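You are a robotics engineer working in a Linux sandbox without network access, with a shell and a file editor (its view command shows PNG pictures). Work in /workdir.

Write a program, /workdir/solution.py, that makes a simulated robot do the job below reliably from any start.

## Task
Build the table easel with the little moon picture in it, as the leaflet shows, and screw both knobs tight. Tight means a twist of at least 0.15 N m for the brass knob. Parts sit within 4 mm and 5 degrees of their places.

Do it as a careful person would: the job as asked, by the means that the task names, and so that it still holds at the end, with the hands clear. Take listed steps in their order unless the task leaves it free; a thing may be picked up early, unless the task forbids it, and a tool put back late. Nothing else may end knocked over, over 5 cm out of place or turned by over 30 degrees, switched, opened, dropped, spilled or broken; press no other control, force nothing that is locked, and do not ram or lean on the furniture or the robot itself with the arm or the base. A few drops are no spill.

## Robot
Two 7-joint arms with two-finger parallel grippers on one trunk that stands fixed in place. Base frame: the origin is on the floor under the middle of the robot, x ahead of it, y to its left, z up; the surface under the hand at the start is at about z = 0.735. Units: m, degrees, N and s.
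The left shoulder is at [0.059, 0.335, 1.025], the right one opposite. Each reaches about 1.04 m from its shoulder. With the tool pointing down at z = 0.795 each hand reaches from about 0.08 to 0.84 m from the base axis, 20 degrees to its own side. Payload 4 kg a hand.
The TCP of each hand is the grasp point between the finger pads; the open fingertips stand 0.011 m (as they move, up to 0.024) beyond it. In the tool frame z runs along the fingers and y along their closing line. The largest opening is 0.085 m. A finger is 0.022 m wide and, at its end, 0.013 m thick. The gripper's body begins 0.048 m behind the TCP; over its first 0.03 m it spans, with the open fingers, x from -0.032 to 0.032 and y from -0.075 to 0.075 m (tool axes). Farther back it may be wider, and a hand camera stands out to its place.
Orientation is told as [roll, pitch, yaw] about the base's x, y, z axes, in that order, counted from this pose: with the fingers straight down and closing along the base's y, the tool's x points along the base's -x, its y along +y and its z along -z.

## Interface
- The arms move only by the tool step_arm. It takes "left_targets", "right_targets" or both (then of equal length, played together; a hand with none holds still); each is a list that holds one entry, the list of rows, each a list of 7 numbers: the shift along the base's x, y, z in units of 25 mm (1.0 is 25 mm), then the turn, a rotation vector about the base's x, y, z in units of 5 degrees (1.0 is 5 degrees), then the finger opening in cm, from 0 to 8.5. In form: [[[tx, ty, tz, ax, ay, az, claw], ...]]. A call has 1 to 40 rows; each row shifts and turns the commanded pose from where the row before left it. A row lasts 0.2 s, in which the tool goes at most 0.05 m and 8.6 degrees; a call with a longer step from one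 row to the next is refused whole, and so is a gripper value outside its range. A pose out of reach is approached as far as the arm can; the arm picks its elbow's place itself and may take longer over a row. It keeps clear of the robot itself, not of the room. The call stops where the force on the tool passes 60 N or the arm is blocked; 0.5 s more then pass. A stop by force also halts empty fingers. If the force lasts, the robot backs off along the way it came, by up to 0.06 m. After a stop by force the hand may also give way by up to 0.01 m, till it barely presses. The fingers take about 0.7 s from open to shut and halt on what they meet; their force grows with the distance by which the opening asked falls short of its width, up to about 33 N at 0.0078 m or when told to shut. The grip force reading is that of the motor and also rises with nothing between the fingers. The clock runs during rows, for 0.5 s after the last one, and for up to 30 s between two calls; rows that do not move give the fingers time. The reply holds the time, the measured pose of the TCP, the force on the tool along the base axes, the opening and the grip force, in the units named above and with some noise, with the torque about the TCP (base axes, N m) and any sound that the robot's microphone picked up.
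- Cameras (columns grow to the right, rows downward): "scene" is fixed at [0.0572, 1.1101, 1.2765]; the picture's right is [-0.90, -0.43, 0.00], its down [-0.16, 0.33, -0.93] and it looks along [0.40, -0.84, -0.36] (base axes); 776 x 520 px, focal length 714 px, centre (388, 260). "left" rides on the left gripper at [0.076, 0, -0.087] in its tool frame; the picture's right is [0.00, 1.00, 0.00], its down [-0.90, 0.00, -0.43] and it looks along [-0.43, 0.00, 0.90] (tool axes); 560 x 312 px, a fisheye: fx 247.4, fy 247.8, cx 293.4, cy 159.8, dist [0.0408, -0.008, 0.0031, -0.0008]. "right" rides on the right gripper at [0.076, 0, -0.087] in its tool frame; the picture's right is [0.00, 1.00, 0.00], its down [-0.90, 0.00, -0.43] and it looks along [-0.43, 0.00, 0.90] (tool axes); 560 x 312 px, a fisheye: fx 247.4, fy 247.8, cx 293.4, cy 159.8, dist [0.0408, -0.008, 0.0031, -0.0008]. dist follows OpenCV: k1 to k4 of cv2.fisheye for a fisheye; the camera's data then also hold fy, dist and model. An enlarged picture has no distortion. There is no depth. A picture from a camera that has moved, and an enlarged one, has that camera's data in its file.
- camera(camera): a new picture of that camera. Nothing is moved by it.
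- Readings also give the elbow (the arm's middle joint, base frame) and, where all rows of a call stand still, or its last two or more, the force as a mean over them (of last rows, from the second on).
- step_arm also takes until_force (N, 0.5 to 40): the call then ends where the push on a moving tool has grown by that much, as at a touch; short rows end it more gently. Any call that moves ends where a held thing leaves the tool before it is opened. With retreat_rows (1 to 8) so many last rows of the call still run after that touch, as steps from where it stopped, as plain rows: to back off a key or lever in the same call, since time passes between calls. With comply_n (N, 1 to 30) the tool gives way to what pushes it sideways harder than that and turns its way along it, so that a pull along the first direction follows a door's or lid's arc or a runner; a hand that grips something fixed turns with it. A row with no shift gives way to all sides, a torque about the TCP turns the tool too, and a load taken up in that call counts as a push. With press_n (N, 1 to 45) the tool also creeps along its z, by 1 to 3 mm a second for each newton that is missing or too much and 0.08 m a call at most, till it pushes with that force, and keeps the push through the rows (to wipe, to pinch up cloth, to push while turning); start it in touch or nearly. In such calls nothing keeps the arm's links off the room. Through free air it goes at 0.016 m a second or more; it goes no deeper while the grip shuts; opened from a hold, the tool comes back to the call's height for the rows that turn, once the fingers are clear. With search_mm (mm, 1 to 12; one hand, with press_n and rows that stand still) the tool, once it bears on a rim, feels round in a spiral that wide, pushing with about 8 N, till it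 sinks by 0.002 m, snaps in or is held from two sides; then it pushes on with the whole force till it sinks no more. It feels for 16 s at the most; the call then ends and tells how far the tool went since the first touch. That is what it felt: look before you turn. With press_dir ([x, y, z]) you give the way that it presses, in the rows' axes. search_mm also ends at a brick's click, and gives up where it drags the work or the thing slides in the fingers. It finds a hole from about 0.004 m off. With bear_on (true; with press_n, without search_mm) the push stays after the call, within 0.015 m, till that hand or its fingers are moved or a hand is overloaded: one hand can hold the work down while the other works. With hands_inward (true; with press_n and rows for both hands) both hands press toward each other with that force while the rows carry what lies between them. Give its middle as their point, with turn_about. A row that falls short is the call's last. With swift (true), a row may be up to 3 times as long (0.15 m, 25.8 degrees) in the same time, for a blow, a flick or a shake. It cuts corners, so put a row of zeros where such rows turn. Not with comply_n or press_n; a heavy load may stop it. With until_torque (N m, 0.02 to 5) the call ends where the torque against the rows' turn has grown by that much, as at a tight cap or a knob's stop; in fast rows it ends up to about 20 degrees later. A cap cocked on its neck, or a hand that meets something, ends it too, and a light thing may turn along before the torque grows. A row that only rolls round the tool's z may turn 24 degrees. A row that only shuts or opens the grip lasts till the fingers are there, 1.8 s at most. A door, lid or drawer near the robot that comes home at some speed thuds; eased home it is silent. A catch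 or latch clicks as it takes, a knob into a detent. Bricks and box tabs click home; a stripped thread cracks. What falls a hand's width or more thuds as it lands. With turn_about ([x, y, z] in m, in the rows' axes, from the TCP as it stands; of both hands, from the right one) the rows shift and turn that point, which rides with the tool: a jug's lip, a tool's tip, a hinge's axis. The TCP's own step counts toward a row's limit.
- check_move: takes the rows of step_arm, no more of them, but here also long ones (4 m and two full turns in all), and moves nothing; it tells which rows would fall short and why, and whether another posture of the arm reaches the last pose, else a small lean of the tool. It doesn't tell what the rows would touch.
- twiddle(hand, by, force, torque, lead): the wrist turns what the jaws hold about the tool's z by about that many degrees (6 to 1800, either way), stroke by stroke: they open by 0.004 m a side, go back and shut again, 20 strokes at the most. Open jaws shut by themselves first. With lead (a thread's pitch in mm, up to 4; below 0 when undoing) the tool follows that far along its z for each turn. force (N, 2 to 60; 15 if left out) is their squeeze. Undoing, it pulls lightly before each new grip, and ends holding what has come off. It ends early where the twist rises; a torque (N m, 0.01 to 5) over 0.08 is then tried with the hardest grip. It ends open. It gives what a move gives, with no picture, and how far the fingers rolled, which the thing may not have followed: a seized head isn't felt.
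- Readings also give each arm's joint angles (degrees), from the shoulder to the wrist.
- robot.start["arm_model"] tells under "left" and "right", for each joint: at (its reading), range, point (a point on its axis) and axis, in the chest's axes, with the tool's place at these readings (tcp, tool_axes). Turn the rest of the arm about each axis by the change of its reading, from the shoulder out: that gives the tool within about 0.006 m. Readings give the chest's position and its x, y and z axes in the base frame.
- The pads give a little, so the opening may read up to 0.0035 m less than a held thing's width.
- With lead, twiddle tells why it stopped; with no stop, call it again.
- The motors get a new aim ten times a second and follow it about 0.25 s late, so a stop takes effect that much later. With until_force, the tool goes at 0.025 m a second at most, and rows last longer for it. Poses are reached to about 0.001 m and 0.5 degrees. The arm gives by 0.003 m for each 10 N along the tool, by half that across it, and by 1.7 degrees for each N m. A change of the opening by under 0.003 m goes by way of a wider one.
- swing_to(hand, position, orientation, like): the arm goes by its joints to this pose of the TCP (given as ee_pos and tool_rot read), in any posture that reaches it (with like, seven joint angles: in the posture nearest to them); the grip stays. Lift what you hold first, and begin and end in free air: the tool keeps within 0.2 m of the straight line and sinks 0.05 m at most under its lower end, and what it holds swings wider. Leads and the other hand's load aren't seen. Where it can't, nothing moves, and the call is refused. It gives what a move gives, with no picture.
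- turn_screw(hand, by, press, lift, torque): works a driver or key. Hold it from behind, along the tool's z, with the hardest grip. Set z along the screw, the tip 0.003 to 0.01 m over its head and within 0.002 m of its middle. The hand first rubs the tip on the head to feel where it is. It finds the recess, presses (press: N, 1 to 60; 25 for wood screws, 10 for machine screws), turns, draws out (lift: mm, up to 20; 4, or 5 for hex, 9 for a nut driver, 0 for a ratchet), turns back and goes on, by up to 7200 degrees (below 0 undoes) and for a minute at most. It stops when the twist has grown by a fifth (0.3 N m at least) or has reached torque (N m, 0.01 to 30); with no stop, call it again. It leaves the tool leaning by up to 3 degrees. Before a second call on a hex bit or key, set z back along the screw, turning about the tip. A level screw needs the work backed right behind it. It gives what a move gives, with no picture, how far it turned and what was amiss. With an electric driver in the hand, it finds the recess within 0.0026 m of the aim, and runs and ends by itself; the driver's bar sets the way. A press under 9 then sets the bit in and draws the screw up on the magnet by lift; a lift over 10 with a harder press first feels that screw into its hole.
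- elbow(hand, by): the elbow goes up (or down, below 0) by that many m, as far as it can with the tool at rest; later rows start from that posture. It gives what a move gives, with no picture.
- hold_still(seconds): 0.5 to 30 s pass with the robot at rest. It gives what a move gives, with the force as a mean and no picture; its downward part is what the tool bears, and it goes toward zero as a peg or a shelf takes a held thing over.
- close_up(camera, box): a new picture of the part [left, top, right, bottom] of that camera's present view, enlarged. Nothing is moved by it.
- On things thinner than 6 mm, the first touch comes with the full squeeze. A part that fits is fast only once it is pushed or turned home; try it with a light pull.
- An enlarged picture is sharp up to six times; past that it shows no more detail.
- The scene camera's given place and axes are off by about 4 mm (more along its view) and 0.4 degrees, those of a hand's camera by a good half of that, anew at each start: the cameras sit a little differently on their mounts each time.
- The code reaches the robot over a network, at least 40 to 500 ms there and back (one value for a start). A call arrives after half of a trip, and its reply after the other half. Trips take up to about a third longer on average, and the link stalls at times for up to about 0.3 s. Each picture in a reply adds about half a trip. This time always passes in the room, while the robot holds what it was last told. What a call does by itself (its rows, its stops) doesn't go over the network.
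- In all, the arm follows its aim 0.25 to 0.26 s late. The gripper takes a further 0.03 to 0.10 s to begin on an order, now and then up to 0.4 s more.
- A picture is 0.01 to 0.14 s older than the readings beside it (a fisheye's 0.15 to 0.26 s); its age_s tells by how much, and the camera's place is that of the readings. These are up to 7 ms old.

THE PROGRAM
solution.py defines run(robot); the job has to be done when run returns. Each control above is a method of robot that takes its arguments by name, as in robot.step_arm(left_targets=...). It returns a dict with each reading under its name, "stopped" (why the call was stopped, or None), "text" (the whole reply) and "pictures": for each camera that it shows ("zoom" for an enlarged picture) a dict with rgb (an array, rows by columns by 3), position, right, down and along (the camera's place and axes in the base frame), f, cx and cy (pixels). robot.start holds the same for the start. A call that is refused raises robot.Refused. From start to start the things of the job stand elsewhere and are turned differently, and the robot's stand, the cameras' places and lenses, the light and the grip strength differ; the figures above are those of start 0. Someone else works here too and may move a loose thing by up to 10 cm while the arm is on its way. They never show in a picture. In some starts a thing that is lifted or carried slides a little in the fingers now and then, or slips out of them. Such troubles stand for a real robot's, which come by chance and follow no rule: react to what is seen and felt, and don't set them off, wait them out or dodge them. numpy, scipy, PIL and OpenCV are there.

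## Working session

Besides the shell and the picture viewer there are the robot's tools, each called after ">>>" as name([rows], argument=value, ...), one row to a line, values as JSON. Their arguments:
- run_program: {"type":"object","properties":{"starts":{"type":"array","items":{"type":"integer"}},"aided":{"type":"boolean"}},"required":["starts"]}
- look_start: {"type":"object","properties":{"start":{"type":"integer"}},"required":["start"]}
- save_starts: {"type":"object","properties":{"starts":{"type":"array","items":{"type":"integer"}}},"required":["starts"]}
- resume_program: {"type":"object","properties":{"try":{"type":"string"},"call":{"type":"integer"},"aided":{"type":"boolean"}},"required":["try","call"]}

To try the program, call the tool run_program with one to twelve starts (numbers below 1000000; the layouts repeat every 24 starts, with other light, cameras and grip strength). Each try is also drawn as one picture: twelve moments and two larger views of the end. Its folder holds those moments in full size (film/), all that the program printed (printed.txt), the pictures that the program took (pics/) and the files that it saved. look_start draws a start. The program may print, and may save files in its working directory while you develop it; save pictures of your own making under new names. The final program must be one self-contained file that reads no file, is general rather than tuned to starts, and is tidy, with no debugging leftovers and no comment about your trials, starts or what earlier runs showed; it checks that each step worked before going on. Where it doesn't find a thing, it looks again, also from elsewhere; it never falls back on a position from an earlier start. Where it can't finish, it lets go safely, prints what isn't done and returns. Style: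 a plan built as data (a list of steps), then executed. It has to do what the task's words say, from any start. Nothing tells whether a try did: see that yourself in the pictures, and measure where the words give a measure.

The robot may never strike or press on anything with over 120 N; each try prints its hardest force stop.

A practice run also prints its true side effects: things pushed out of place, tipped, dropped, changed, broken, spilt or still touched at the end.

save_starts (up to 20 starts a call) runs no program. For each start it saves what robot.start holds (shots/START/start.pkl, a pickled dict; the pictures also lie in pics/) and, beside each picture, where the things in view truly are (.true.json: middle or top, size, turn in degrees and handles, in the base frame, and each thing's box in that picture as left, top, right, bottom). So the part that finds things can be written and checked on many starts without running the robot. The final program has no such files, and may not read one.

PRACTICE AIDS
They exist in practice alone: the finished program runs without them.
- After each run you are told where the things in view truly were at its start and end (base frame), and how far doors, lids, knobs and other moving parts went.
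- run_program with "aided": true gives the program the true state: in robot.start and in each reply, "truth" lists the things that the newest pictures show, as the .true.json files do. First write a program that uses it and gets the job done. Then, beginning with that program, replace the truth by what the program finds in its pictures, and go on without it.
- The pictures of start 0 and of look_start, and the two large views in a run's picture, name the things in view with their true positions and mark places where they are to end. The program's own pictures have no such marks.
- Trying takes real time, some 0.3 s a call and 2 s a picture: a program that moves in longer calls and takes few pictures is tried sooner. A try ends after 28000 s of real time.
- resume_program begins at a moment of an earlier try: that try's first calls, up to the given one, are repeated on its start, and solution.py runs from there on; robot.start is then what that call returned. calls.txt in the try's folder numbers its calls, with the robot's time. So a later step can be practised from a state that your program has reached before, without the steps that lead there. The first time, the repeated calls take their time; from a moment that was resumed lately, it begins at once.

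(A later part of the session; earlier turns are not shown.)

```bash
cd /workdir; python3 dev/tw.py 026_start39 026_start25 026_start30 026_start36 026_start37 | cut -c1-420
```

```text
026_start39

== 9 screw the first knob tight call 312 cpu90 [267] [256] [256] [257] [257] [257] [255] [88S-0.00]
   370 press z45.6: 0.18/26.2/46 0.18/26.2/46 0.24/26.2/46 0.30/26.2/46 0.29/26.2/45
== 11 screw the second knob tight call 436 cpu101 [273] [255] [256] [256] [256] [255] [256] [84S-0.08]
   491 press z45.2: 0.23/25.8/45 0.23/25.8/45 0.32/25.8/45 0.39/25.8/45
026_start25

== 9 screw the first knob tight call 310 cpu106 [266] [259] [261] [261] [260] [260] [260] [62S-0.06]
   367 press z45.8: 0.19/25.3/45 0.20/25.3/45 0.23/25.3/45 0.20/25.6/44 0.17/26.1/43 0.12/26.1/43 0.13/26.1/42 0.01/25.7/41
   379 press z42.3: 0.16/25.2/41
   384 press z43.5: 0.21/25.6/43 0.19/26.2/42 0.14/26.2/42
   391 press z42.7: 0.02/25.6/42 [8S-0.10]
   402 press z43.9: 0.23/25.1/43 0.23/25.7/43 0.19/26.1/42 0.17/26.1/41
   410 press z42.1: 0.13/26.0/41
   415 press z41.1:
   419 press z41.1: [17S-0.03]
   428 press z44.8: 0.14/25.3/44 0.22/25.7/43 0.30/25.7/43 0.25/26.1/43
!! TROUBLE the knob does not sit in its place screw_tight/confirm
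== 9 screw the first knob tight call 441 cpu112
!! TROUBLE the knob is not in sight screw_tight/review/search_table
== 9 screw the first knob tight call 459 cpu121
!! TROUBLE the knob is not in sight screw_tight/review/search_table
== 9 screw the first knob tight call 479 cpu132
!! TROUBLE the knob is not in sight screw_tight/review/search_table
== 9 screw the first knob tight call 502 cpu142
!! TROUBLE the knob is not in sight screw_tight/review/search_table
026_start30

== 9 screw the first knob tight call 366 cpu99 [281] [275] [275] [275] [275] [275] [258S-0.12]
   417 press z45.9: 0.20/25.4/46 0.19/25.4/46 0.21/25.4/45 0.18/26.0/44 0.14/26.0/44 0.08/26.0/42
   428 press z40.9:
   432 press z41.2:
   436 press z41.1: [10S-0.07]
   445 press z43.7: 0.26/25.6/43 0.23/26.0/42
   451 press z42.1:
   455 press z42.3:
   459 press z42.2: [4S-0.07]
   468 press z41.8:
   472 press z41.7:
   476 press z41.8:
   480 press z41.5: [7S-0.09]
   488 press z43.2: 0.19/25.3/42
   493 press z42.3: 0.28/25.6/42
   498 press z41.6:
   502 press z41.1: [10S0.02]
   511 press z43.0: 0.12/25.7/42 0.17/25.2/43 0.25/25.2/43
   518 press z42.9: 0.30/25.7/43 0.11/24.6/43 0.22/23.9/43 0.00/0.0/43 -0.00/0.0/43 0.03/0.0/44 0.08/0.0/44 0.04/0.0/44 0.04/0.0/43 0.10/0.0/44 0.07/0.0/43 0.04/0.0/43 0.05/0.0/43
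!! TROUBLE the knob is not between the fingers screw_tight/run_down/regrip
== 9 screw the first knob tight call 538 cpu101
!! TROUBLE the easel is no longer where it was screw_tight
== 9 screw the first knob tight call 544 cpu102 [3S-0.16]
   569 press z47.3: -0.01/25.6/46 0.14/25.4/45 0.26/25.6/44 0.23/25.6/43 0.19/25.7/43 0.09/25.7/42
   579 press z41.9:
   583 press z41.6:
   587 press z41.7: [7S-0.08]
   596 press z42.6: 0.25/25.5/42
   601 press z41.3:
   605 press z41.3:
   609 press z42.6: 0.16/26.0/41 [14S-0.06]
   619 press z43.0: 0.28/25.1/42
   624 press z41.7:
   628 press z41.2:
   632 press z41.3: [5S-0.05]
   641 press z42.0: 0.11/25.5/41
   646 press z41.6:
   650 press z41.3:
   654 press z41.2: [7S-0.07]
   662 press z42.7: 0.30/25.6/42 0.37/25.6/41
!! TROUBLE the knob does not sit in its place screw_tight/confirm
== 9 screw the first knob tight call 673 cpu110
!! TROUBLE the knob is not in sight screw_tight/review/search_table
== 9 screw the first knob tight call 691 cpu119
!! TROUBLE the knob is not in sight screw_tight/review/search_table
026_start36

== 9 screw the first knob tight call 357 cpu96 [274] [257] [256] [256] [256] [256] [256] [96S-0.02]
   414 press z46.3: 0.16/25.4/46 0.20/25.4/46 0.20/25.7/45 0.22/25.7/44 0.14/25.8/44 0.13/25.8/43 0.11/25.8/42
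   425 press z43.1: 0.11/25.1/42
   430 press z40.9:
   434 press z41.8: [14S-0.05]
   443 press z44.6: 0.24/25.2/44 0.21/25.2/43 0.16/25.9/42
   450 press z42.5: 0.08/26.0/41
   455 press z40.6:
   459 press z40.5: [14S-0.05]
   468 press z44.2: 0.20/25.6/43 0.19/26.1/43 0.13/26.1/42
   475 press z42.0:
   479 press z42.1:
   483 press z42.5: 0.14/26.1/42 [11S-0.07]
   493 press z44.6: 0.11/26.3/44 0.06/26.0/42 0.22/25.3/43 0.32/25.6/42 0.35/26.0/42
!! TROUBLE the knob does not sit in its place screw_tight/confirm
== 9 screw the first knob tight call 507 cpu102
!! TROUBLE the knob is not in sight screw_tight/review/search_table
== 9 screw the first knob tight call 524 cpu112
!! TROUBLE the knob is not in sight screw_tight/review/search_table
== 9 screw the first knob tight call 542 cpu122
!! TROUBLE the knob is not in sight screw_tight/review/search_table
== 9 screw the first knob tight call 560 cpu132
!! TROUBLE the knob is not in sight screw_tight/review/search_table
026_start37

== 9 screw the first knob tight call 336 cpu122 [267] [256] [255] [256] [256] [256] [255] [91S-0.05]
   391 press z45.5: 0.11/26.0/45 0.03/25.2/44 0.11/25.2/44 0.18/25.2/43 0.26/25.2/43 0.24/25.2/43
!! TROUBLE the knob does not sit in its place screw_tight/confirm
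== 9 screw the first knob tight call 408 cpu126
!! TROUBLE the knob is out of reach screw_tight
== 9 screw the first knob tight call 411 cpu127
!! TROUBLE the knob is out of reach screw_tight
== 9 screw the first knob tight call 413 cpu127
!! TROUBLE the knob is out of reach screw_tight
== 9 screw the first knob tight call 415 cpu127
!! TROUBLE the knob is out of reach screw_tight
```

```bash
cd /workdir; python3 - <<'E'
import pickle
f=open('runs/026_start39/truth.pkl','rb'); L=[]
try:
    while 1: L.append(pickle.load(f))
except EOFError: pass
print(L[-1])
E
dev/tr.sh 026_start39 312 380 260 | grep -v '^     ' | tail -40
```

```text
(499, [{'name': 'easel base', 'centre': [0.55, 0.023, 0.761], 'size': [0.158, 0.13, 0.052], 'yaw': 81.0, 'tilt': 0, 'foot_top_z': [0.735, 0.787]}, {'name': 'easel mast', 'centre': [0.564, 0.071, 0.839], 'size': [0.014, 0.014, 0.18], 'yaw': -101.0, 'tilt': 10, 'foot_top_z': [0.75, 0.929]}, {'name': 'easel mast', 'centre': [0.548, -0.027, 0.839], 'size': [0.014, 0.014, 0.18], 'yaw': 169.0, 'tilt': 10, 'foot_top_z': [0.75, 0.929]}, {'name': 'easel ledge', 'centre': [0.571, 0.02, 0.795], 'size': [0.17, 0.043, 0.018], 'yaw': 80.0, 'tilt': 10, 'foot_top_z': [0.782, 0.807]}, {'name': 'easel top bar', 'centre': [0.55, 0.023, 0.909], 'size': [0.14, 0.043, 0.018], 'yaw': 81.0, 'tilt': 10, 'foot_top_z': [0.897, 0.922]}, {'name': 'little moon picture', 'centre': [0.568, 0.02, 0.853], 'size': [0.15, 0.015, 0.11], 'yaw': 80.0, 'tilt': 10, 'foot_top_z': [0.797, 0.908]}, {'name': 'brass knob', 'centre': [0.549, 0.074, 0.926], 'size': [0.026, 0.026, 0.018], 'yaw': -105.0, 'tilt': 10, 'foot_top_z': [0.915, 0.937]}, {'name': 'brass knob', 'centre': [0.533, -0.024, 0.926], 'size': [0.026, 0.026, 0.018], 'yaw': 168.0, 'tilt': 10, 'foot_top_z': [0.915, 0.937]},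 {'name': 'picture holder', 'centre': [0.739, 0.196, 0.75], 'size': [0.08, 0.07, 0.03], 'yaw': -89.0, 'tilt': 0, 'foot_top_z': [0.735, 0.765]}, {'name': 'leaflet', 'centre': [0.772, -0.163, 0.868], 'size': [0.42, 0.193, 0.265], 'yaw': -88.0, 'tilt': 0, 'foot_top_z': [0.735, 1.0]}, {'name': 'round mirror bezel', 'centre': [0.37, -0.585, 0.742], 'size': [0.106, 0.106, 0.014], 'yaw': 90.0, 'tilt': 0, 'foot_top_z': [0.735, 0.749]}, {'name': 'sealed gold glitter bottle', 'centre': [0.53, 0.46, 0.793], 'size': [0.035, 0.035, 0.116], 'yaw': -90.0, 'tilt': 0, 'foot_top_z': [0.735, 0.851]}])
342 t655.5 R n1 p[533.2 -30.4 945.6] r[-10.6 -0.2 86.4] F[0.2 -0.3 -0.3] T[0.01 0.04 0.02] w25.0   <run_down/regrip>
343 t656.5 R n1 p[533.4 -30.4 946.8] r[-10.6 -0.3 86.4] F[-0.2 0.4 0.4] T[-0.04 -0.02 -0.04] w36.1   <regrip/set_claw>
344 t662.4 {until_torque: 0.3}  R n26 p[533.1 -29.9 947.1] r[2.2 -10.4 -16.2] F[-0.4 0.5 0.0] T[0.02 0.01 0.02] w36.1   <regrip/roll>
345 t663.9 R n3 p[532.2 -30.7 947.0] r[2.4 -10.5 -16.3] F[0.2 1.3 -1.2] T[0.01 -0.06 0.06] w26.0   <run_down/regrip>
346 t669.8 {until_torque: 0.1}  R n26 p[533.2 -30.1 946.3] r[-10.6 0.0 86.8] F[0.5 -0.3 1.1] T[0.0 -0.1 0.01] w26.0   <run_down/roll>
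347 t670.6 R n1 p[533.0 -30.1 946.3] r[-10.7 0.0 87.1] F[0.3 -0.3 0.9] T[-0.01 0.0 -0.01] w26.0   <run_down/regrip>
348 t671.7 R n1 p[533.0 -30.2 946.3] r[-10.7 0.0 87.1] F[-0.2 -1.0 0.0] T[0.0 -0.02 0.03] w35.9   <regrip/set_claw>
349 t677.6 {until_torque: 0.3}  R n26 p[533.3 -30.7 945.5] r[2.4 -10.3 -16.3] F[-1.2 -0.5 -0.6] T[0.02 -0.02 0.04] w35.9   <regrip/roll>
350 t679.1 R n3 p[533.6 -30.5 946.2] r[2.5 -10.2 -16.4] F[-1.1 0.2 1.0] T[-0.02 0.03 -0.02] w25.1   <run_down/regrip>
351 t685.0 {until_torque: 0.1}  R n26 p[532.9 -29.7 945.4] r[-10.6 0.1 86.4] F[0.4 -1.0 0.2] T[-0.03 0.11 0.03] w25.1   <run_down/roll>
352 t685.8 R n1 p[533.0 -29.7 945.4] r[-10.6 0.1 86.5] F[-0.1 -0.3 -0.6] T[-0.03 0.07 0.03] w25.1   <run_down/regrip>
353 t686.9 R n1 p[533.0 -29.8 945.3] r[-10.6 0.1 86.5] F[-0.4 -1.1 0.6] T[0.01 -0.02 0.01] w36.2   <regrip/set_claw>
354 t692.8 {until_torque: 0.3}  R n26 p[533.0 -30.2 945.8] r[2.3 -10.2 -16.2] F[1.1 -0.3 0.0] T[0.01 0.01 -0.03] w36.2   <regrip/roll>
355 t694.2 R n3 p[533.5 -30.5 945.5] r[2.3 -10.2 -16.3] F[-0.6 0.1 0.0] T[0.02 0.01 -0.04] w26.0   <run_down/regrip>
356 t700.1 {until_torque: 0.1}  R n26 p[532.6 -29.4 944.8] r[-10.7 0.1 86.8] F[-0.4 0.6 -0.4] T[-0.03 0.04 0.01] w26.0   <run_down/roll>
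357 t701.0 R n1 p[532.8 -29.6 944.7] r[-10.6 0.0 86.5] F[0.2 0.2 -0.3] T[0.01 0.05 0.0] w26.0   <run_down/regrip>
358 t702.0 R n1 p[532.8 -29.6 944.8] r[-10.6 0.0 86.7] F[0.3 -0.4 0.0] T[-0.03 0.0 -0.01] w35.4   <regrip/set_claw>
359 t707.9 {until_torque: 0.3}  R n26 p[532.6 -28.5 944.4] r[2.4 -10.7 -16.7] F[0.2 0.3 0.4] T[0.02 0.01 -0.03] w35.4   <regrip/roll>
360 t709.6 R n3 p[532.2 -29.3 945.2] r[2.5 -10.6 -16.7] F[0.7 0.3 -0.1] T[0.05 -0.02 0.01] w25.9   <run_down/regrip>
361 t716.2 {until_torque: 0.1}  R n26 p[532.9 -29.7 945.6] r[-10.4 0.2 87.6] F[-1.8 -0.6 -0.2] T[-0.06 0.19 0.05] w25.3   <run_down/roll>
362 t717.1 R n1 p[533.6 -30.0 946.1] r[-10.2 0.1 87.7] F[-1.1 0.0 -0.2] T[0.04 0.13 0.05] w25.3   <run_down/regrip>
363 t718.9 R n1 p[533.4 -30.1 946.0] r[-10.2 0.1 87.7] F[0.8 -1.4 -0.3] T[-0.01 0.02 -0.03] w36.6   <regrip/set_claw>
364 t724.8 {until_torque: 0.3}  R n26 p[533.0 -29.4 946.0] r[2.2 -9.9 -16.3] F[-0.3 -0.1 0.2] T[0.0 -0.01 0.02] w36.6   <regrip/roll>
365 t726.4 R n3 p[532.8 -29.1 945.9] r[2.2 -9.9 -16.5] F[0.0 0.0 -0.2] T[0.02 -0.06 -0.02] w26.0   <run_down/regrip>
366 t730.0 {until_torque: 0.1}  R n26 p[532.2 -29.6 945.7] r[9.8 2.0 -104.6] F[0.9 0.4 -0.8] T[0.02 0.07 0.0] w26.0 STOP[row 10 (right hand): the torque grew by the amount asked]  <run_down/roll>
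367 t730.8 R n1 p[532.2 -29.8 945.7] r[9.8 2.0 -104.6] F[-0.2 0.2 -0.4] T[0.03 0.03 0.0] w26.0   <tighten/regrip>
368 t731.9 R n1 p[532.2 -29.8 945.8] r[9.8 2.0 -104.6] F[0.1 0.7 -0.2] T[0.02 0.0 0.0] w35.9   <regrip/set_claw>
369 t733.6 R n3 p[532.2 -29.8 945.8] r[9.8 2.0 -104.6] F[-0.2 1.1 -0.4] T[-0.05 -0.02 0.0] w26.2   <tighten/regrip>
370 t735.4 {press_n: 10}  R n6 p[532.6 -29.3 945.6] r[9.8 2.2 -104.6] F[-2.5 -1.0 9.5] T[0.02 0.12 -0.02] w26.2   <run_down/tighten>
371 t736.3 {press_n: 10}  R n1 p[532.4 -29.4 945.6] r[9.4 3.4 -112.1] F[-3.1 -0.5 9.9] T[0.04 0.15 0.19] w26.2   <tighten/roll>
372 t737.2 {press_n: 10}  R n1 p[532.4 -29.5 945.5] r[9.3 4.1 -116.1] F[-3.4 -2.1 7.7] T[0.03 0.1 0.19] w26.2   <tighten/roll>
373 t738.0 {press_n: 10}  R n1 p[532.3 -29.2 945.5] r[9.1 4.6 -120.0] F[-3.6 -2.0 10.9] T[-0.01 0.05 0.24] w26.2   <tighten/roll>
374 t738.9 {press_n: 10}  R n1 p[532.6 -29.2 945.5] r[8.7 5.1 -123.7] F[-3.2 -0.9 8.6] T[-0.03 0.14 0.3] w26.2   <tighten/roll>
375 t739.8 {press_n: 10}  R n1 p[533.3 -27.6 945.3] r[8.4 5.9 -127.4] F[-0.8 1.8 8.3] T[-0.02 -0.09 0.29] w26.2   <tighten/roll>
376 t740.6 R n1 p[533.3 -27.5 945.3] r[8.5 5.7 -127.8] F[-1.1 0.9 5.6] T[-0.01 0.03 0.21] w26.2   <screw_tight/open_and_leave>
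377 t742.2 R n1 p[533.1 -27.3 945.3] r[8.6 5.7 -128.0] F[0.1 0.1 -0.2] T[0.0 0.0 0.02] w44.9   <open_and_leave/set_claw>
378 t744.0 R n6 p[522.2 -29.7 1001.2] r[8.1 5.8 -128.6] F[0.2 -0.4 -0.3] T[-0.03 -0.01 0.0] w44.9   <screw_tight/open_and_leave>
   refit base False (563.9 18.6 734.7 | -0.1 0.1 89.4) moved (0.0 0.0 0.0 | 0.0 0.0 0.0) [0.09]
   sits knob False (0.1 4.6 -1.9 | 0.0 0.0 -0.0) [0.95]
380 t746.3 R n1 p[522.1 -29.7 1000.8] r[8.1 5.8 -128.5] F[0.9 -0.5 0.5] T[0.02 0.03 -0.02] w84.6   <aim/set_claw>
```

```bash
cd /workdir; cp -r src dev/src_v4a; python3 - <<'E'
import sys,re
sys.path.insert(0,'dev'); from sub import sub
s=open('src/70_mounting.py').read()
i=s.index('# ---------------------------------------------------------------- the knobs')
s=s[:i]+'''# ---------------------------------------------------------------- the knobs

STROKE = 145
STEADYING = 7
TIGHT, TIGHT_ENOUGH = 0.23, 0.185


def roll(work, arm, angle, **options):
    """Turn the hand about its own axis; returns why it was stopped, if it was."""
    angles = np.linspace(0, angle, 2 + int(abs(angle) / 10))[1:]
    return work.drive(arm, [arm.aim @ spin(Z, a) for a in angles], rest=0, **options)


def regrip(work, arm, seated, wrist):
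    """Let go of the knob, turn the last joint back to an angle and grip again, well above the bar."""
    work.drive(arm, [arm.pose], rest=0)
    work.set_claw(arm, 0.036)
    if arm.has_sunk(arm.joints):
        work.order(arm, 'elbow', arm.aim, hand=arm.name, by=0.4)
    if arm.wrist > wrist + 20:
        roll(work, arm, wrist - arm.wrist, until_torque=0.3)
    arm.claw = 0.0
    work.drive(arm, [arm.aim @ shift(z=(inverse(arm.aim) @ seated)[2, 3] - 0.004)], rest=2)
    if arm.width < 0.02:
        raise Trouble('the knob is not between the fingers')


def tighten(work, arm, seated):
    """Turn a knob on in small steps, reading the twist after each, as far as the fingers hold; True once it is tight."""
    for _ in range(4):
        regrip(work, arm, seated, 0)
        work.drive(arm, [arm.aim], rest=5, press_n=STEADYING)
        twists, tight = [0.0] * 4, False
        while (inverse(arm.pose) @ seated)[2, 3] > 0 and arm.wrist < 120:
            roll(work, arm, 8 if np.mean(twists[-2:]) < 0.08 else 3, press_n=STEADYING)
            twists.append(-arm.torque @ arm.pose[:3, 2])
            if np.mean(twists[-3:]) > TIGHT or np.mean(twists[-4:]) > TIGHT_ENOUGH:
                return True
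        if len(twists) > 10 and np.mean(twists[-4:]) < 0.07:
            break
    return False


def run_down(work, arm, seated):
    """Turn a knob down its thread till it is tight, pressing on it so that the easel does not turn along."""
    for stroke in range(1, 19):
        regrip(work, arm, seated, -STROKE)
        if roll(work, arm, STROKE - arm.wrist, until_torque=0.1, press_n=STEADYING) or stroke % 9 == 0:
            if tighten(work, arm, seated):
                return
    raise Trouble('the knob does not come tight')


'''
s=s.replace("twists, tight = [0.0] * 4, False","twists = [0.0] * 4")
open('src/70_mounting.py','w').write(s)
sub('src/80_plan.py','''    in_base = SEAT @ knob.place
    with steadying(work, work.other(arm), ROLLING.at(knob.pose @ grip.pose)) as steadied:
        see_easel(work, [work.picture(arm, [base])], NUDGED)
        work.set_claw(arm, 0.045)
        try:
            work.settle(arm, knob.pose @ grip.pose @ shift(z=-0.03))
            if work.feel(arm, knob.pose @ grip.pose, 6) > 3 * MM:
                raise Trouble('the fingers do not get round the knob')
            run_down(work, arm, base.pose @ in_base @ grip.pose, steadied)
        finally:
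            open_and_leave(work, arm, 0.045)
    if not confirm(work, arm, knob, in_base, []):
''','''    see_easel(work, [work.picture(arm, [base])], NUDGED)
    work.set_claw(arm, 0.045)
    in_base = SEAT @ knob.place
    try:
        work.settle(arm, knob.pose @ grip.pose @ shift(z=-0.03))
        if work.feel(arm, knob.pose @ grip.pose, 6) > 3 * MM:
            raise Trouble('the fingers do not get round the knob')
        run_down(work, arm, base.pose @ in_base @ grip.pose)
    finally:
        open_and_leave(work, arm, 0.045)
    work.refit(base, [work.picture(arm, [base])], pivot=frame(knob.middle), nudges=TURNED_ALONG, windows=MEDIUM)
    if not confirm(work, arm, knob, in_base, []):
''')
sub('src/70_mounting.py','''TIGHT, TIGHT_ENOUGH = 0.23, 0.185
''','''TIGHT, TIGHT_ENOUGH = 0.23, 0.185
TURNED_ALONG = [spin(Z, -angle) for angle in range(0, 48, 4)]
''')
E
./build.sh dev "_RESUME=('/workdir/runs/026_start30',366)" "_LAST=10" "MOST_TRIES=2"
```

```text
(no output)
```

>>> resume_program(try="026_start30", call=366, aided=true)

```text
start 30: the program ran to its end; ended at 1253 s after 360 calls; force stops 0; side effects: none; picture: runs/027_start30/film.png
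truly, at the start (base frame, m): easel base middle [0.667, 0.03, 0.761], turned -91.0 degrees; easel mast middle [0.666, 0.168, 0.742], turned -78.0 degrees; easel mast middle [0.694, 0.252, 0.742], turned -72.0 degrees; easel ledge middle [0.668, -0.107, 0.744], turned -179.0 degrees; easel top bar middle [0.648, -0.216, 0.744], turned 131.0 degrees; little moon picture middle [0.869, 0.268, 0.798], turned -64.0 degrees; brass knob middle [0.727, 0.384, 0.744], turned -94.0 degrees; brass knob middle [0.815, 0.156, 0.744], turned 129.0 degrees; sealed gold glitter bottle middle [0.63, 0.51, 0.793], turned -90.0 degrees; leaflet middle [0.877, -0.1, 0.868], turned -90.0 degrees; sealed silver metallic bottle middle [0.72, 0.52, 0.786], turned -90.0 degrees; sealed base coat jar middle [0.64, 0.59, 0.772], turned -90.0 degrees
truly, at the end (base frame, m): easel base middle [0.702, 0.04, 0.761], turned 85.0 degrees; easel mast middle [0.703, -0.01, 0.839], turned 173.0 degrees; easel mast middle [0.712, 0.089, 0.839], turned 174.0 degrees; easel ledge middle [0.724, 0.038, 0.795], turned 84.0 degrees; easel top bar middle [0.702, 0.039, 0.909], turned 84.0 degrees; little moon picture middle [0.721, 0.037, 0.853], turned 84.0 degrees; brass knob middle [0.687, -0.009, 0.926], turned -1.0 degrees; brass knob middle [0.815, 0.156, 0.744], turned 129.0 degrees; sealed gold glitter bottle middle [0.63, 0.51, 0.793], turned -90.0 degrees; picture holder middle [0.724, 0.259, 0.75], turned -64.0 degrees; sealed silver metallic bottle middle [0.72, 0.52, 0.786], turned -90.0 degrees; caddy handle middle [0.72, 0.59, 0.791], turned 90.0 degrees; sealed base coat jar middle [0.64, 0.59, 0.772], turned -90.0 degrees; round mirror bezel middle [0.47, -0.535, 0.742], turned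 90.0 degrees; wide chip brush middle [0.797, 0.551, 0.751], turned 0.0 degrees; leaflet middle [0.877, -0.1, 0.868], turned -90.0 degrees
screw the first knob tight
  the knob is not between the fingers
screw the first knob tight
```

```bash
cd /workdir; python3 dev/tw.py 027_start30 | cut -c1-420;  dev/tr.sh 027_start30 366 520 250 | grep -v '^     ' | grep -E 'roll|tighten|TROUBLE|refit|sits' | grep -v regrip/roll | head -70
```

```text
027_start30

== 9 screw the first knob tight call 366 cpu1 [280] [274] [18S0.01]
   396 press z41.9:
   400 press z41.9:
   404 press z41.8:
   408 press z41.9: [13S-0.04]
   417 press z40.9:
   421 press z41.5:
   425 press z41.3:
   429 press z41.2: [24S-0.05]
   437 press z43.2: 0.00/25.6/43 0.06/25.6/43 0.02/25.6/43 0.03/25.6/43 0.02/25.6/42
   446 press z42.6: -0.00/25.5/42 0.02/25.1/42
   452 press z42.3:
   456 press z42.2: [23S-0.03]
   465 press z41.8:
   469 press z41.3:
   473 press z41.6:
   477 press z41.6: [11S-0.01]
   486 press z46.1: 0.01/25.3/46 -0.02/25.3/46 0.02/25.3/46 0.03/25.3/46 -0.00/25.3/46 0.03/25.3/46 0.02/25.3/45 0.02/25.3/45 0.02/25.3/45 0.01/25.3/46 0.04/25.3/45 0.01/25.3/45 0.00/25.3/45 0.03/25.3/45 0.04/25.3/45 0.02/25.3/45 0.05/25.3/45 0.01/25.3/45 0.01/25.3/45 0.01/25.3/44 0.05/25.3/44 0.04/25.3/44 -0.02/25.3/44 0.02/25.3/44 0.03/25.3/44 -0.00/25.3/44 0.01/25.3/44 0.02/25.3/44 0.03/25.3/44 0.01/25.3/44 -0.00/
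   534 press z42.4:
   538 press z42.3:
   542 press z42.6:
   546 press z42.6: [176S-0.03]
   556 press z41.8:
   560 press z41.6:
   564 press z41.9:
   568 press z41.8: [162S-0.01]
   577 press z43.3:
   581 press z43.4:
   585 press z43.5:
   589 press z43.5: [27S0.01]
   598 press z41.9:
   602 press z42.5:
   606 press z42.6:
   610 press z42.0: [16S-0.02]
   619 press z43.6: 0.01/26.0/43
   624 press z43.4:
   628 press z43.6:
   632 press z43.5: [22S0.03]
   641 press z42.5:
   645 press z42.8:
   649 press z42.6:
   653 press z42.5: [19S0.02]
   662 press z44.7: 0.03/24.9/44 0.07/24.9/44
   668 press z44.3: 0.14/25.0/44 0.06/25.0/44
   674 press z44.4: 0.09/25.2/44
   679 press z44.0: [30S-0.00]
   688 press z44.6:
!! TROUBLE the knob is not between the fingers screw_tight/run_down/tighten/regr
== 9 screw the first knob tight call 694 cpu3 [52S-0.09]
   715 press z46.8: 0.15/25.3/46 0.24/25.3/46 0.30/25.8/46 0.27/25.8/46
   refit base 0.8 (721.6 40.3 735.0 | -0.0 -0.0 89.5) moved (-0.9 -0.5 -0.0 | -0.0 -0.0 0.3) [0.65]
   refit base 0.82 (721.6 39.8 734.9 | -0.0 -0.0 89.2) moved (-0.5 0.0 -0.0 | -0.0 0.0 -0.3) [0.69]
382 t747.1 {until_torque: 0.1 press_n: 7}  R n29 p[692.2 -8.7 945.8] r[-10.6 -3.4 72.1] F[-2.5 -0.1 6.1] T[-0.06 0.15 -0.01] w25.2   <run_down/roll>
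387 t764.8 {until_torque: 0.1 press_n: 7}  R n28 p[693.1 -9.2 940.6] r[-10.3 -3.4 71.9] F[-1.7 0.3 7.6] T[-0.06 0.19 0.0] w25.4   <run_down/roll>
392 t776.6 {until_torque: 0.1 press_n: 7}  R n28 p[693.2 -9.7 940.7] r[5.6 -9.3 -31.9] F[-0.4 0.3 0.0] T[0.03 0.04 0.02] w25.1 STOP[row 3 (right hand): the torque grew by the amount asked]  <run_down/roll>
393 t777.4 R n1 p[693.4 -9.8 940.7] r[5.6 -9.3 -31.9] F[-0.5 1.3 0.5] T[-0.01 0.04 0.01] w25.1   <tighten/regrip>
395 t779.7 R n3 p[692.4 -10.4 945.4] r[5.6 -9.3 -31.9] F[-0.1 -0.3 -1.7] T[0.0 0.01 -0.01] w25.2   <tighten/regrip>
396 t781.6 {press_n: 7}  R n6 p[694.6 -9.4 941.9] r[5.7 -9.4 -32.0] F[-1.8 -1.1 7.3] T[-0.06 0.1 -0.02] w25.2   <run_down/tighten>
397 t782.6 R n1 p[693.9 -9.6 941.9] r[5.7 -9.5 -31.9] F[-0.8 0.1 4.2] T[0.01 -0.02 0.03] w25.2   <tighten/regrip>
399 t785.3 R n3 p[693.2 -10.6 942.1] r[5.9 -9.4 -31.9] F[-0.3 0.8 -0.8] T[0.08 0.01 0.02] w24.9   <tighten/regrip>
400 t787.2 {press_n: 7}  R n6 p[694.2 -10.1 941.9] r[5.9 -9.6 -32.0] F[-1.2 -0.5 6.7] T[0.0 0.07 0.02] w24.9   <run_down/tighten>
401 t788.0 R n1 p[693.9 -10.3 941.9] r[6.0 -9.6 -32.0] F[-0.9 0.4 5.3] T[0.0 -0.03 -0.02] w24.9   <tighten/regrip>
403 t790.7 R n3 p[693.2 -9.7 942.3] r[5.5 -9.5 -31.9] F[-0.1 0.3 0.8] T[-0.02 -0.05 -0.05] w25.4   <tighten/regrip>
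404 t792.6 {press_n: 7}  R n6 p[693.6 -10.0 941.8] r[5.7 -9.5 -31.9] F[-1.2 -0.2 7.5] T[-0.02 0.11 -0.06] w25.4   <run_down/tighten>
405 t793.4 R n1 p[693.6 -9.8 941.9] r[5.6 -9.5 -31.9] F[-0.1 0.0 4.1] T[-0.02 0.06 0.01] w25.4   <tighten/regrip>
407 t796.1 R n3 p[693.2 -10.5 941.9] r[5.7 -9.4 -31.9] F[1.5 0.8 -0.4] T[0.07 -0.07 -0.01] w25.2   <tighten/regrip>
408 t798.0 {press_n: 7}  R n6 p[693.9 -9.7 941.9] r[5.6 -9.6 -32.0] F[-1.7 0.2 7.3] T[-0.07 0.09 -0.03] w25.2   <run_down/tighten>
413 t805.0 {until_torque: 0.1 press_n: 7}  R n29 p[693.6 -10.1 940.9] r[2.1 -10.8 -12.1] F[-0.4 0.2 0.6] T[-0.02 0.0 -0.04] w25.3 STOP[row 3 (right hand): the torque grew by the amount asked]  <run_down/roll>
414 t806.6 R n1 p[693.5 -10.0 940.9] r[2.1 -10.8 -12.1] F[-0.6 -0.3 1.2] T[-0.05 -0.02 -0.02] w25.3   <tighten/regrip>
416 t808.9 R n3 p[692.2 -9.8 945.7] r[2.0 -10.7 -12.1] F[-0.2 0.0 -1.3] T[-0.05 0.02 -0.01] w26.0   <tighten/regrip>
417 t810.7 {press_n: 7}  R n6 p[694.3 -9.1 940.9] r[2.1 -11.0 -12.2] F[-2.6 -0.5 6.4] T[-0.09 0.08 0.01] w26.0   <run_down/tighten>
418 t811.6 R n1 p[694.1 -9.1 940.9] r[2.2 -11.1 -12.3] F[-1.0 0.0 5.1] T[-0.07 0.05 -0.03] w26.0   <tighten/regrip>
420 t814.3 R n3 p[692.7 -9.5 942.4] r[2.1 -11.0 -12.2] F[0.4 0.2 -0.4] T[-0.05 0.04 0.0] w25.2   <tighten/regrip>
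421 t816.1 {press_n: 7}  R n6 p[694.5 -9.5 941.5] r[2.2 -11.4 -12.3] F[-1.4 -0.5 7.6] T[-0.1 0.03 -0.04] w25.2   <run_down/tighten>
422 t817.0 R n1 p[694.3 -10.0 941.5] r[2.3 -11.0 -12.4] F[-0.3 -0.1 3.5] T[-0.02 -0.02 -0.02] w25.2   <tighten/regrip>
424 t819.2 R n3 p[693.2 -10.0 942.7] r[2.2 -10.7 -12.4] F[-0.5 0.0 -2.5] T[0.01 -0.01 0.01] w25.7   <tighten/regrip>
425 t821.1 {press_n: 7}  R n6 p[693.5 -9.9 941.3] r[2.3 -10.9 -12.4] F[-1.6 -1.3 7.0] T[-0.08 0.05 -0.01] w25.7   <run_down/tighten>
426 t822.0 R n1 p[693.4 -9.5 941.3] r[2.1 -10.9 -12.5] F[-0.5 0.2 4.7] T[-0.03 0.04 0.02] w25.7   <tighten/regrip>
428 t825.9 R n3 p[693.0 -10.2 943.2] r[2.1 -10.9 -12.5] F[-0.5 0.5 0.3] T[-0.03 0.04 0.01] w25.5   <tighten/regrip>
429 t827.7 {press_n: 7}  R n6 p[693.8 -9.8 941.2] r[2.3 -11.2 -12.5] F[-2.2 0.0 8.5] T[-0.07 0.07 0.0] w25.5   <run_down/tighten>
433 t834.3 {until_torque: 0.1 press_n: 7}  R n28 p[694.0 -9.6 941.0] r[6.0 -9.3 -36.3] F[-0.8 0.6 0.5] T[0.04 0.03 -0.04] w25.4 STOP[row 4 (right hand): the torque grew by the amount asked]  <run_down/roll>
434 t835.9 R n1 p[693.9 -9.7 940.9] r[6.0 -9.3 -36.3] F[0.8 -0.6 1.7] T[0.06 0.07 -0.04] w25.4   <tighten/regrip>
436 t839.0 R n3 p[693.3 -9.9 946.8] r[6.0 -9.3 -36.3] F[-0.4 -0.5 -1.6] T[0.0 0.02 0.02] w25.6   <tighten/regrip>
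437 t840.8 {press_n: 7}  R n6 p[695.3 -9.5 943.2] r[6.2 -9.5 -36.4] F[-1.5 -1.6 7.1] T[-0.06 0.11 -0.05] w25.6   <run_down/tighten>
438 t841.6 {press_n: 7}  R n1 p[695.8 -9.8 943.2] r[7.2 -8.4 -43.9] F[-2.7 -1.1 5.1] T[-0.07 0.12 -0.01] w25.6   <tighten/roll>
439 t842.6 {press_n: 7}  R n1 p[695.4 -10.0 943.0] r[8.2 -7.3 -52.2] F[-1.4 -1.7 6.4] T[-0.05 0.17 0.05] w25.6   <tighten/roll>
440 t843.5 {press_n: 7}  R n1 p[694.6 -10.1 942.8] r[9.3 -6.0 -60.1] F[-1.9 -1.4 7.1] T[-0.14 0.2 -0.01] w25.6   <tighten/roll>
441 t844.3 {press_n: 7}  R n1 p[694.6 -10.1 942.7] r[10.0 -4.7 -67.9] F[-3.3 -0.9 6.0] T[-0.11 0.15 0.01] w25.6   <tighten/roll>
442 t845.2 {press_n: 7}  R n1 p[694.2 -9.9 942.5] r[10.5 -3.1 -75.9] F[-1.8 -1.5 6.8] T[-0.09 0.13 0.0] w25.6   <tighten/roll>
443 t846.0 R n1 p[693.9 -10.0 942.6] r[10.6 -3.0 -75.9] F[-0.9 -0.7 4.6] T[-0.04 0.03 -0.01] w25.6   <tighten/regrip>
445 t849.5 R n3 p[693.7 -10.1 942.7] r[10.5 -3.0 -75.9] F[0.0 0.1 -0.2] T[-0.02 0.0 0.01] w25.1   <tighten/regrip>
446 t851.3 {press_n: 7}  R n6 p[694.3 -9.7 942.6] r[10.3 -3.0 -75.9] F[-3.4 0.0 6.9] T[-0.08 0.23 0.0] w25.1   <run_down/tighten>
447 t852.3 {press_n: 7}  R n1 p[694.1 -9.8 942.5] r[10.8 -1.7 -83.9] F[-1.8 -0.1 6.2] T[-0.09 0.17 -0.02] w25.5   <tighten/roll>
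448 t853.1 {press_n: 7}  R n1 p[694.2 -9.7 942.4] r[10.8 0.1 -91.5] F[-2.4 -0.2 7.3] T[-0.07 0.16 0.01] w25.1   <tighten/roll>
449 t854.0 R n1 p[693.8 -9.7 942.4] r[10.9 0.0 -91.6] F[-2.5 -0.7 4.3] T[-0.06 0.1 0.04] w25.1   <tighten/regrip>
451 t856.7 R n3 p[693.6 -10.0 942.9] r[10.8 0.0 -91.6] F[-0.2 0.4 -0.6] T[-0.03 0.03 0.04] w25.2   <tighten/regrip>
452 t858.5 {press_n: 7}  R n6 p[694.3 -9.0 942.3] r[10.7 0.1 -91.5] F[-3.1 -0.6 6.9] T[-0.05 0.27 -0.03] w25.2   <run_down/tighten>
453 t859.4 R n1 p[693.9 -9.2 942.3] r[10.8 0.1 -91.5] F[-1.0 0.3 4.4] T[-0.07 0.18 0.01] w25.2   <tighten/regrip>
455 t862.1 R n3 p[692.9 -9.9 942.4] r[10.9 0.0 -91.5] F[-0.1 0.3 -0.2] T[0.09 0.08 0.03] w25.0   <tighten/regrip>
456 t864.0 {press_n: 7}  R n6 p[693.3 -9.3 942.2] r[11.0 -0.2 -91.5] F[-3.8 0.8 5.4] T[-0.03 0.21 0.02] w25.0   <run_down/tighten>
461 t871.5 {until_torque: 0.1 press_n: 7}  R n29 p[693.6 -8.6 940.8] r[4.2 -10.1 -25.6] F[-0.4 -0.2 0.2] T[0.04 -0.03 -0.02] w25.4 STOP[row 4 (right hand): the torque grew by the amount asked]  <run_down/roll>
462 t872.4 R n1 p[693.6 -8.9 940.9] r[4.3 -10.1 -25.6] F[-0.2 0.4 0.3] T[0.05 -0.03 0.02] w25.4   <tighten/regrip>
464 t874.6 R n3 p[692.9 -9.9 945.5] r[4.2 -10.0 -25.6] F[-0.4 -0.2 -1.5] T[-0.02 0.04 0.01] w25.1   <tighten/regrip>
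465 t876.5 {press_n: 7}  R n6 p[694.4 -9.4 941.8] r[4.4 -10.2 -25.7] F[-3.5 -0.6 6.8] T[-0.11 0.11 0.0] w25.1   <run_down/tighten>
466 t877.3 R n1 p[693.9 -9.6 941.7] r[4.4 -10.3 -25.7] F[-1.0 0.5 3.6] T[0.01 0.02 0.0] w25.1   <tighten/regrip>
468 t880.4 R n3 p[692.9 -10.2 942.1] r[4.4 -10.3 -25.7] F[0.5 -0.1 -1.5] T[-0.02 0.0 0.0] w25.1   <tighten/regrip>
469 t882.3 {press_n: 7}  R n6 p[694.6 -9.1 941.3] r[4.5 -10.4 -25.7] F[-1.5 -0.2 7.4] T[-0.07 0.14 -0.03] w25.1   <run_down/tighten>
470 t883.1 R n1 p[693.9 -9.4 941.3] r[4.6 -10.4 -25.7] F[-0.6 0.5 4.1] T[-0.02 0.0 0.02] w25.1   <tighten/regrip>
472 t885.8 R n3 p[693.3 -9.7 942.2] r[4.3 -10.3 -25.6] F[0.1 1.1 0.0] T[0.1 -0.08 -0.01] w25.4   <tighten/regrip>
473 t887.8 {press_n: 7}  R n6 p[693.7 -9.5 941.6] r[4.3 -10.3 -25.7] F[-1.6 -0.4 5.9] T[-0.01 0.03 0.02] w25.4   <run_down/tighten>
474 t888.6 R n1 p[693.8 -9.3 941.6] r[4.3 -10.3 -25.7] F[-1.4 0.0 4.5] T[-0.07 0.03 -0.05] w25.4   <tighten/regrip>
476 t891.3 R n3 p[693.2 -9.9 941.7] r[4.4 -10.3 -25.6] F[0.7 0.0 -0.3] T[0.07 -0.07 0.0] w25.4   <tighten/regrip>
477 t893.1 {press_n: 7}  R n6 p[693.8 -9.7 941.6] r[4.4 -10.3 -25.6] F[-1.8 -0.3 6.7] T[-0.06 0.17 -0.01] w25.4   <run_down/tighten>
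482 t899.1 {until_torque: 0.1 press_n: 7}  R n29 p[693.5 -9.4 941.0] r[1.5 -10.9 -10.6] F[0.4 0.7 0.9] T[0.01 0.0 -0.01] w25.4 STOP[row 3 (right hand): the torque grew by the amount asked]  <run_down/roll>
483 t900.0 R n1 p[693.4 -9.5 941.0] r[1.5 -10.9 -10.6] F[0.9 0.6 0.0] T[0.07 -0.02 -0.02] w25.4   <tighten/regrip>
485 t902.3 R n3 p[692.6 -10.1 946.2] r[1.5 -10.9 -10.6] F[-1.3 -0.3 -0.4] T[0.02 0.01 -0.02] w25.3   <tighten/regrip>
486 t904.1 {press_n: 7}  R n6 p[693.6 -9.2 946.1] r[1.6 -11.0 -10.6] F[-1.6 -0.8 7.1] T[-0.02 0.07 -0.01] w25.3   <run_down/tighten>
487 t905.0 {press_n: 7}  R n1 p[693.7 -9.4 946.1] r[2.9 -10.6 -18.7] F[-1.4 0.7 7.3] T[0.0 0.02 0.01] w25.3   <tighten/roll>
488 t905.8 {press_n: 7}  R n1 p[693.8 -9.4 946.0] r[4.5 -10.0 -26.9] F[-1.5 -0.6 7.5] T[-0.11 0.04 -0.04] w25.3   <tighten/roll>
489 t906.7 {press_n: 7}  R n1 p[693.8 -9.6 945.9] r[5.8 -9.3 -35.1] F[-0.9 -0.9 6.7] T[-0.14 0.06 -0.01] w25.3   <tighten/roll>
```

```bash
cd /workdir; dev/tr.sh 027_start30 378 401 400 | grep -v '^     '; sed -n '/^396 /p;/^397 /p' runs/027_start30/trace.txt; tail -30 runs/027_start30/trace.txt | cut -c1-250; ls runs/027_start30 | grep -v -E '^(cp|view)'
```

```text
378 t732.5 R n1 p[691.0 -9.5 947.6] r[0.0 11.0 179.2] F[-0.2 0.7 -0.4] T[-0.01 0.0 -0.01] w45.2   <run_down/regrip>
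379 t733.6 R n1 p[691.0 -9.5 947.7] r[0.0 11.0 179.2] F[0.5 0.8 -0.4] T[-0.02 0.0 0.02] w36.3   <regrip/set_claw>
380 t738.0 {until_torque: 0.3}  R n18 p[691.5 -9.9 947.7] r[1.4 -10.9 -7.4] F[-0.4 0.0 -2.1] T[-0.01 0.0 0.02] w36.3   <regrip/roll>
381 t739.2 R n3 p[691.6 -9.6 947.0] r[1.4 -10.9 -7.4] F[0.2 -0.8 1.3] T[0.03 -0.03 0.0] w25.2   <run_down/regrip>
382 t747.1 {until_torque: 0.1 press_n: 7}  R n29 p[692.2 -8.7 945.8] r[-10.6 -3.4 72.1] F[-2.5 -0.1 6.1] T[-0.06 0.15 -0.01] w25.2   <run_down/roll>
383 t748.0 R n1 p[692.1 -8.8 945.8] r[-10.7 -3.4 72.2] F[-0.5 0.3 3.9] T[-0.02 0.02 0.03] w25.2   <run_down/regrip>
384 t749.4 R n1 p[691.9 -8.7 945.7] r[-10.7 -3.3 72.1] F[0.6 0.1 0.4] T[-0.01 0.0 -0.01] w36.2   <regrip/set_claw>
385 t755.7 {until_torque: 0.3}  R n28 p[692.9 -10.3 942.5] r[2.5 -10.7 -13.9] F[-0.1 0.0 -0.2] T[-0.03 0.01 -0.01] w36.2   <regrip/roll>
386 t756.9 R n3 p[692.2 -9.8 945.2] r[2.4 -10.7 -13.8] F[0.3 -0.7 -0.8] T[-0.01 -0.01 0.01] w25.5   <run_down/regrip>
387 t764.8 {until_torque: 0.1 press_n: 7}  R n28 p[693.1 -9.2 940.6] r[-10.3 -3.4 71.9] F[-1.7 0.3 7.6] T[-0.06 0.19 0.0] w25.4   <run_down/roll>
388 t765.7 R n1 p[693.1 -9.1 940.7] r[-10.3 -3.3 71.9] F[-1.9 -0.2 4.0] T[-0.02 0.08 0.02] w25.4   <run_down/regrip>
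389 t767.2 R n1 p[692.9 -9.0 940.6] r[-10.3 -3.2 71.9] F[0.6 0.7 -0.5] T[0.0 0.0 0.01] w36.8   <regrip/set_claw>
390 t773.9 {until_torque: 0.3}  R n28 p[693.9 -9.2 939.8] r[2.6 -10.7 -13.5] F[-0.4 0.2 5.8] T[-0.05 0.04 -0.06] w35.5   <regrip/roll>
391 t775.2 R n3 p[692.6 -10.2 942.6] r[2.4 -10.5 -13.6] F[-0.1 0.0 -0.6] T[-0.01 0.06 0.01] w25.8   <run_down/regrip>
392 t776.6 {until_torque: 0.1 press_n: 7}  R n28 p[693.2 -9.7 940.7] r[5.6 -9.3 -31.9] F[-0.4 0.3 0.0] T[0.03 0.04 0.02] w25.1 STOP[row 3 (right hand): the torque grew by the amount asked]  <run_down/roll>
393 t777.4 R n1 p[693.4 -9.8 940.7] r[5.6 -9.3 -31.9] F[-0.5 1.3 0.5] T[-0.01 0.04 0.01] w25.1   <tighten/regrip>
394 t778.5 R n1 p[693.4 -9.9 940.6] r[5.6 -9.3 -31.9] F[-0.1 0.4 -0.4] T[0.02 -0.02 -0.01] w36.4   <regrip/set_claw>
395 t779.7 R n3 p[692.4 -10.4 945.4] r[5.6 -9.3 -31.9] F[-0.1 -0.3 -1.7] T[0.0 0.01 -0.01] w25.2   <tighten/regrip>
396 t781.6 {press_n: 7}  R n6 p[694.6 -9.4 941.9] r[5.7 -9.4 -32.0] F[-1.8 -1.1 7.3] T[-0.06 0.1 -0.02] w25.2   <run_down/tighten>
397 t782.6 R n1 p[693.9 -9.6 941.9] r[5.7 -9.5 -31.9] F[-0.8 0.1 4.2] T[0.01 -0.02 0.03] w25.2   <tighten/regrip>
398 t784.1 R n1 p[693.8 -9.7 942.0] r[5.8 -9.5 -31.9] F[-0.4 0.4 0.5] T[0.0 -0.01 0.04] w36.5   <regrip/set_claw>
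399 t785.3 R n3 p[693.2 -10.6 942.1] r[5.9 -9.4 -31.9] F[-0.3 0.8 -0.8] T[0.08 0.01 0.02] w24.9   <tighten/regrip>
400 t787.2 {press_n: 7}  R n6 p[694.2 -10.1 941.9] r[5.9 -9.6 -32.0] F[-1.2 -0.5 6.7] T[0.0 0.07 0.02] w24.9   <run_down/tighten>
401 t788.0 R n1 p[693.9 -10.3 941.9] r[6.0 -9.6 -32.0] F[-0.9 0.4 5.3] T[0.0 -0.03 -0.02] w24.9   <tighten/regrip>
396 t781.6 step_arm {'press_n': 7}  R n6 p[694.6, -9.4, 941.9] r[5.7, -9.4, -32.0] F[-1.8, -1.1, 7.3] T[-0.06, 0.1, -0.02] w25.2   <action/screw_tight/run_down/tighten/drive>
397 t782.6 step_arm   R n1 p[693.9, -9.6, 941.9] r[5.7, -9.5, -31.9] F[-0.8, 0.1, 4.2] T[0.01, -0.02, 0.03] w25.2   <screw_tight/run_down/tighten/regrip/drive>
710 t1231.8 step_arm   R n3 p[682.5, -9.4, 947.6] r[0.7, -11.0, -8.1] F[-1.5, 0.0, 4.3] T[-0.06, -0.04, -0.03] w25.5   <action/screw_tight/run_down/regrip/drive>
711 t1234.1 step_arm {'until_torque': 0.1, 'press_n': 7}  R n28 p[683.8, -9.5, 947.2] r[9.2, -6.4, -61.5] F[0.2, 0.7, 0.3] T[0.09, 0.0, -0.07] w25.1 STOP[row 7 (right hand): the torque grew by the amount asked]  <action/screw_tight/run_down/roll/driv
712 t1235.0 step_arm   R n1 p[683.8, -9.4, 947.3] r[9.2, -6.4, -61.5] F[-0.3, 0.3, -0.5] T[0.04, -0.01, -0.07] w25.1   <screw_tight/run_down/tighten/regrip/drive>
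713 t1236.0 step_arm   R n1 p[683.8, -9.5, 947.2] r[9.2, -6.4, -61.5] F[0.7, 0.6, 0.0] T[-0.01, 0.04, -0.02] w36.3   <run_down/tighten/regrip/set_claw/drive>
714 t1237.2 step_arm   R n3 p[683.8, -9.5, 946.8] r[9.2, -6.4, -61.5] F[-0.5, 0.4, 2.4] T[-0.03, -0.02, 0.02] w25.3   <screw_tight/run_down/tighten/regrip/drive>
715 t1239.1 step_arm {'press_n': 7}  R n6 p[683.8, -9.4, 946.8] r[9.3, -6.4, -61.6] F[-1.6, -1.0, 7.0] T[-0.04, 0.1, -0.02] w25.3   <action/screw_tight/run_down/tighten/drive>
716 t1240.0 step_arm {'press_n': 7}  R n1 p[684.0, -9.5, 946.4] r[10.3, -5.2, -68.8] F[-1.8, -1.1, 6.3] T[-0.08, 0.0, 0.14] w25.3   <screw_tight/run_down/tighten/roll/drive>
717 t1241.0 step_arm {'press_n': 7}  R n1 p[684.2, -9.4, 946.1] r[10.7, -3.7, -76.6] F[-0.7, -0.5, 5.0] T[-0.11, -0.03, 0.22] w25.3   <screw_tight/run_down/tighten/roll/drive>
718 t1241.8 step_arm {'press_n': 7}  R n1 p[684.2, -9.2, 946.0] r[11.0, -3.2, -79.5] F[-2.1, -1.8, 7.8] T[-0.11, 0.09, 0.28] w25.8   <screw_tight/run_down/tighten/roll/drive>
719 t1242.7 step_arm {'press_n': 7}  R n1 p[684.2, -9.3, 945.9] r[11.2, -2.4, -82.6] F[-1.0, -0.3, 6.2] T[-0.06, 0.05, 0.26] w25.8   <screw_tight/run_down/tighten/roll/drive>
720 t1243.5 step_arm   R n1 p[684.2, -9.1, 945.9] r[11.0, -2.7, -82.6] F[-1.0, -0.3, 4.7] T[-0.02, -0.03, 0.18] w25.8   <attempt/action/screw_tight/open_and_leave/drive>
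721 t1245.0 step_arm   R n1 p[684.1, -9.2, 945.7] r[11.1, -2.8, -82.4] F[0.5, 0.4, 0.3] T[0.01, 0.01, 0.01] w44.8   <action/screw_tight/open_and_leave/set_claw/drive>
722 t1246.8 step_arm   R n6 p[672.6, -8.2, 1002.4] r[10.9, -2.3, -82.8] F[1.3, 0.3, 0.4] T[-0.03, 0.01, 0.03] w44.8   <attempt/action/screw_tight/open_and_leave/drive>
723 t1246.8 close_up {'camera': 'right', 'box': [216, 0, 397, 210]}    <attempt/action/screw_tight/_pic/picture>
   refit base 0.78 (719.0 37.7 735.0 | -0.0 -0.0 84.2) moved (1.3 -0.2 0.0 | 0.0 -0.0 0.2) [0.63]
724 t1246.8 close_up {'camera': 'right', 'box': [217, 0, 397, 209]}    <attempt/action/screw_tight/confirm/_pic/picture>
   refit base 0.77 (718.9 38.7 735.0 | -0.0 -0.0 84.4) moved (1.0 0.2 0.0 | 0.0 0.0 0.2) [0.66]
   sits knob True (-0.5 0.4 -0.9 | 0.0 0.0 -0.0) [0.9]
      base (718.9 38.7 735.0 | -0.0 -0.0 84.4)  
      picture (730.7 37.5 798.9 | -10.7 -0.0 84.4) placed 
      picture holder (724.0 260.0 735.0 | 0.0 -0.0 -63.0)  
      ledge (718.1 38.8 784.3 | -10.0 -0.0 84.4) placed 
      top bar (696.4 40.9 899.3 | -10.7 -0.0 84.4) placed 
      mast (720.3 -11.7 750.0 | 10.7 0.0 -95.6) placed 
      mast (730.1 87.8 750.0 | 10.7 0.0 -95.6) placed 
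      knob (688.9 -8.7 917.1 | -10.7 -0.0 84.4) placed 
      knob (815.0 156.3 735.0 | 0.0 -0.0 7.3)  
725 t1251.2 step_arm   R n14 p[595.5, -330.7, 1067.7] r[-9.3, 19.5, 176.9] F[-0.1, 0.5, 0.8] T[0.02, 0.03, 0.01] w44.8   <clear_hands/attempt/park/travel/drive>
726 t1252.4 step_arm   R n1 p[595.5, -330.4, 1067.7] r[-9.3, 19.5, 177.0] F[-1.4, 0.5, 0.1] T[0.01, -0.02, 0.02] w84.9   <clear_hands/attempt/park/set_claw/drive>
END t 1252.4 calls 726 cpu 3.792060401
calls.txt
film
film.png
fits.pkl
pics
printed.txt
solution.py
trace.txt
truth.pkl
```

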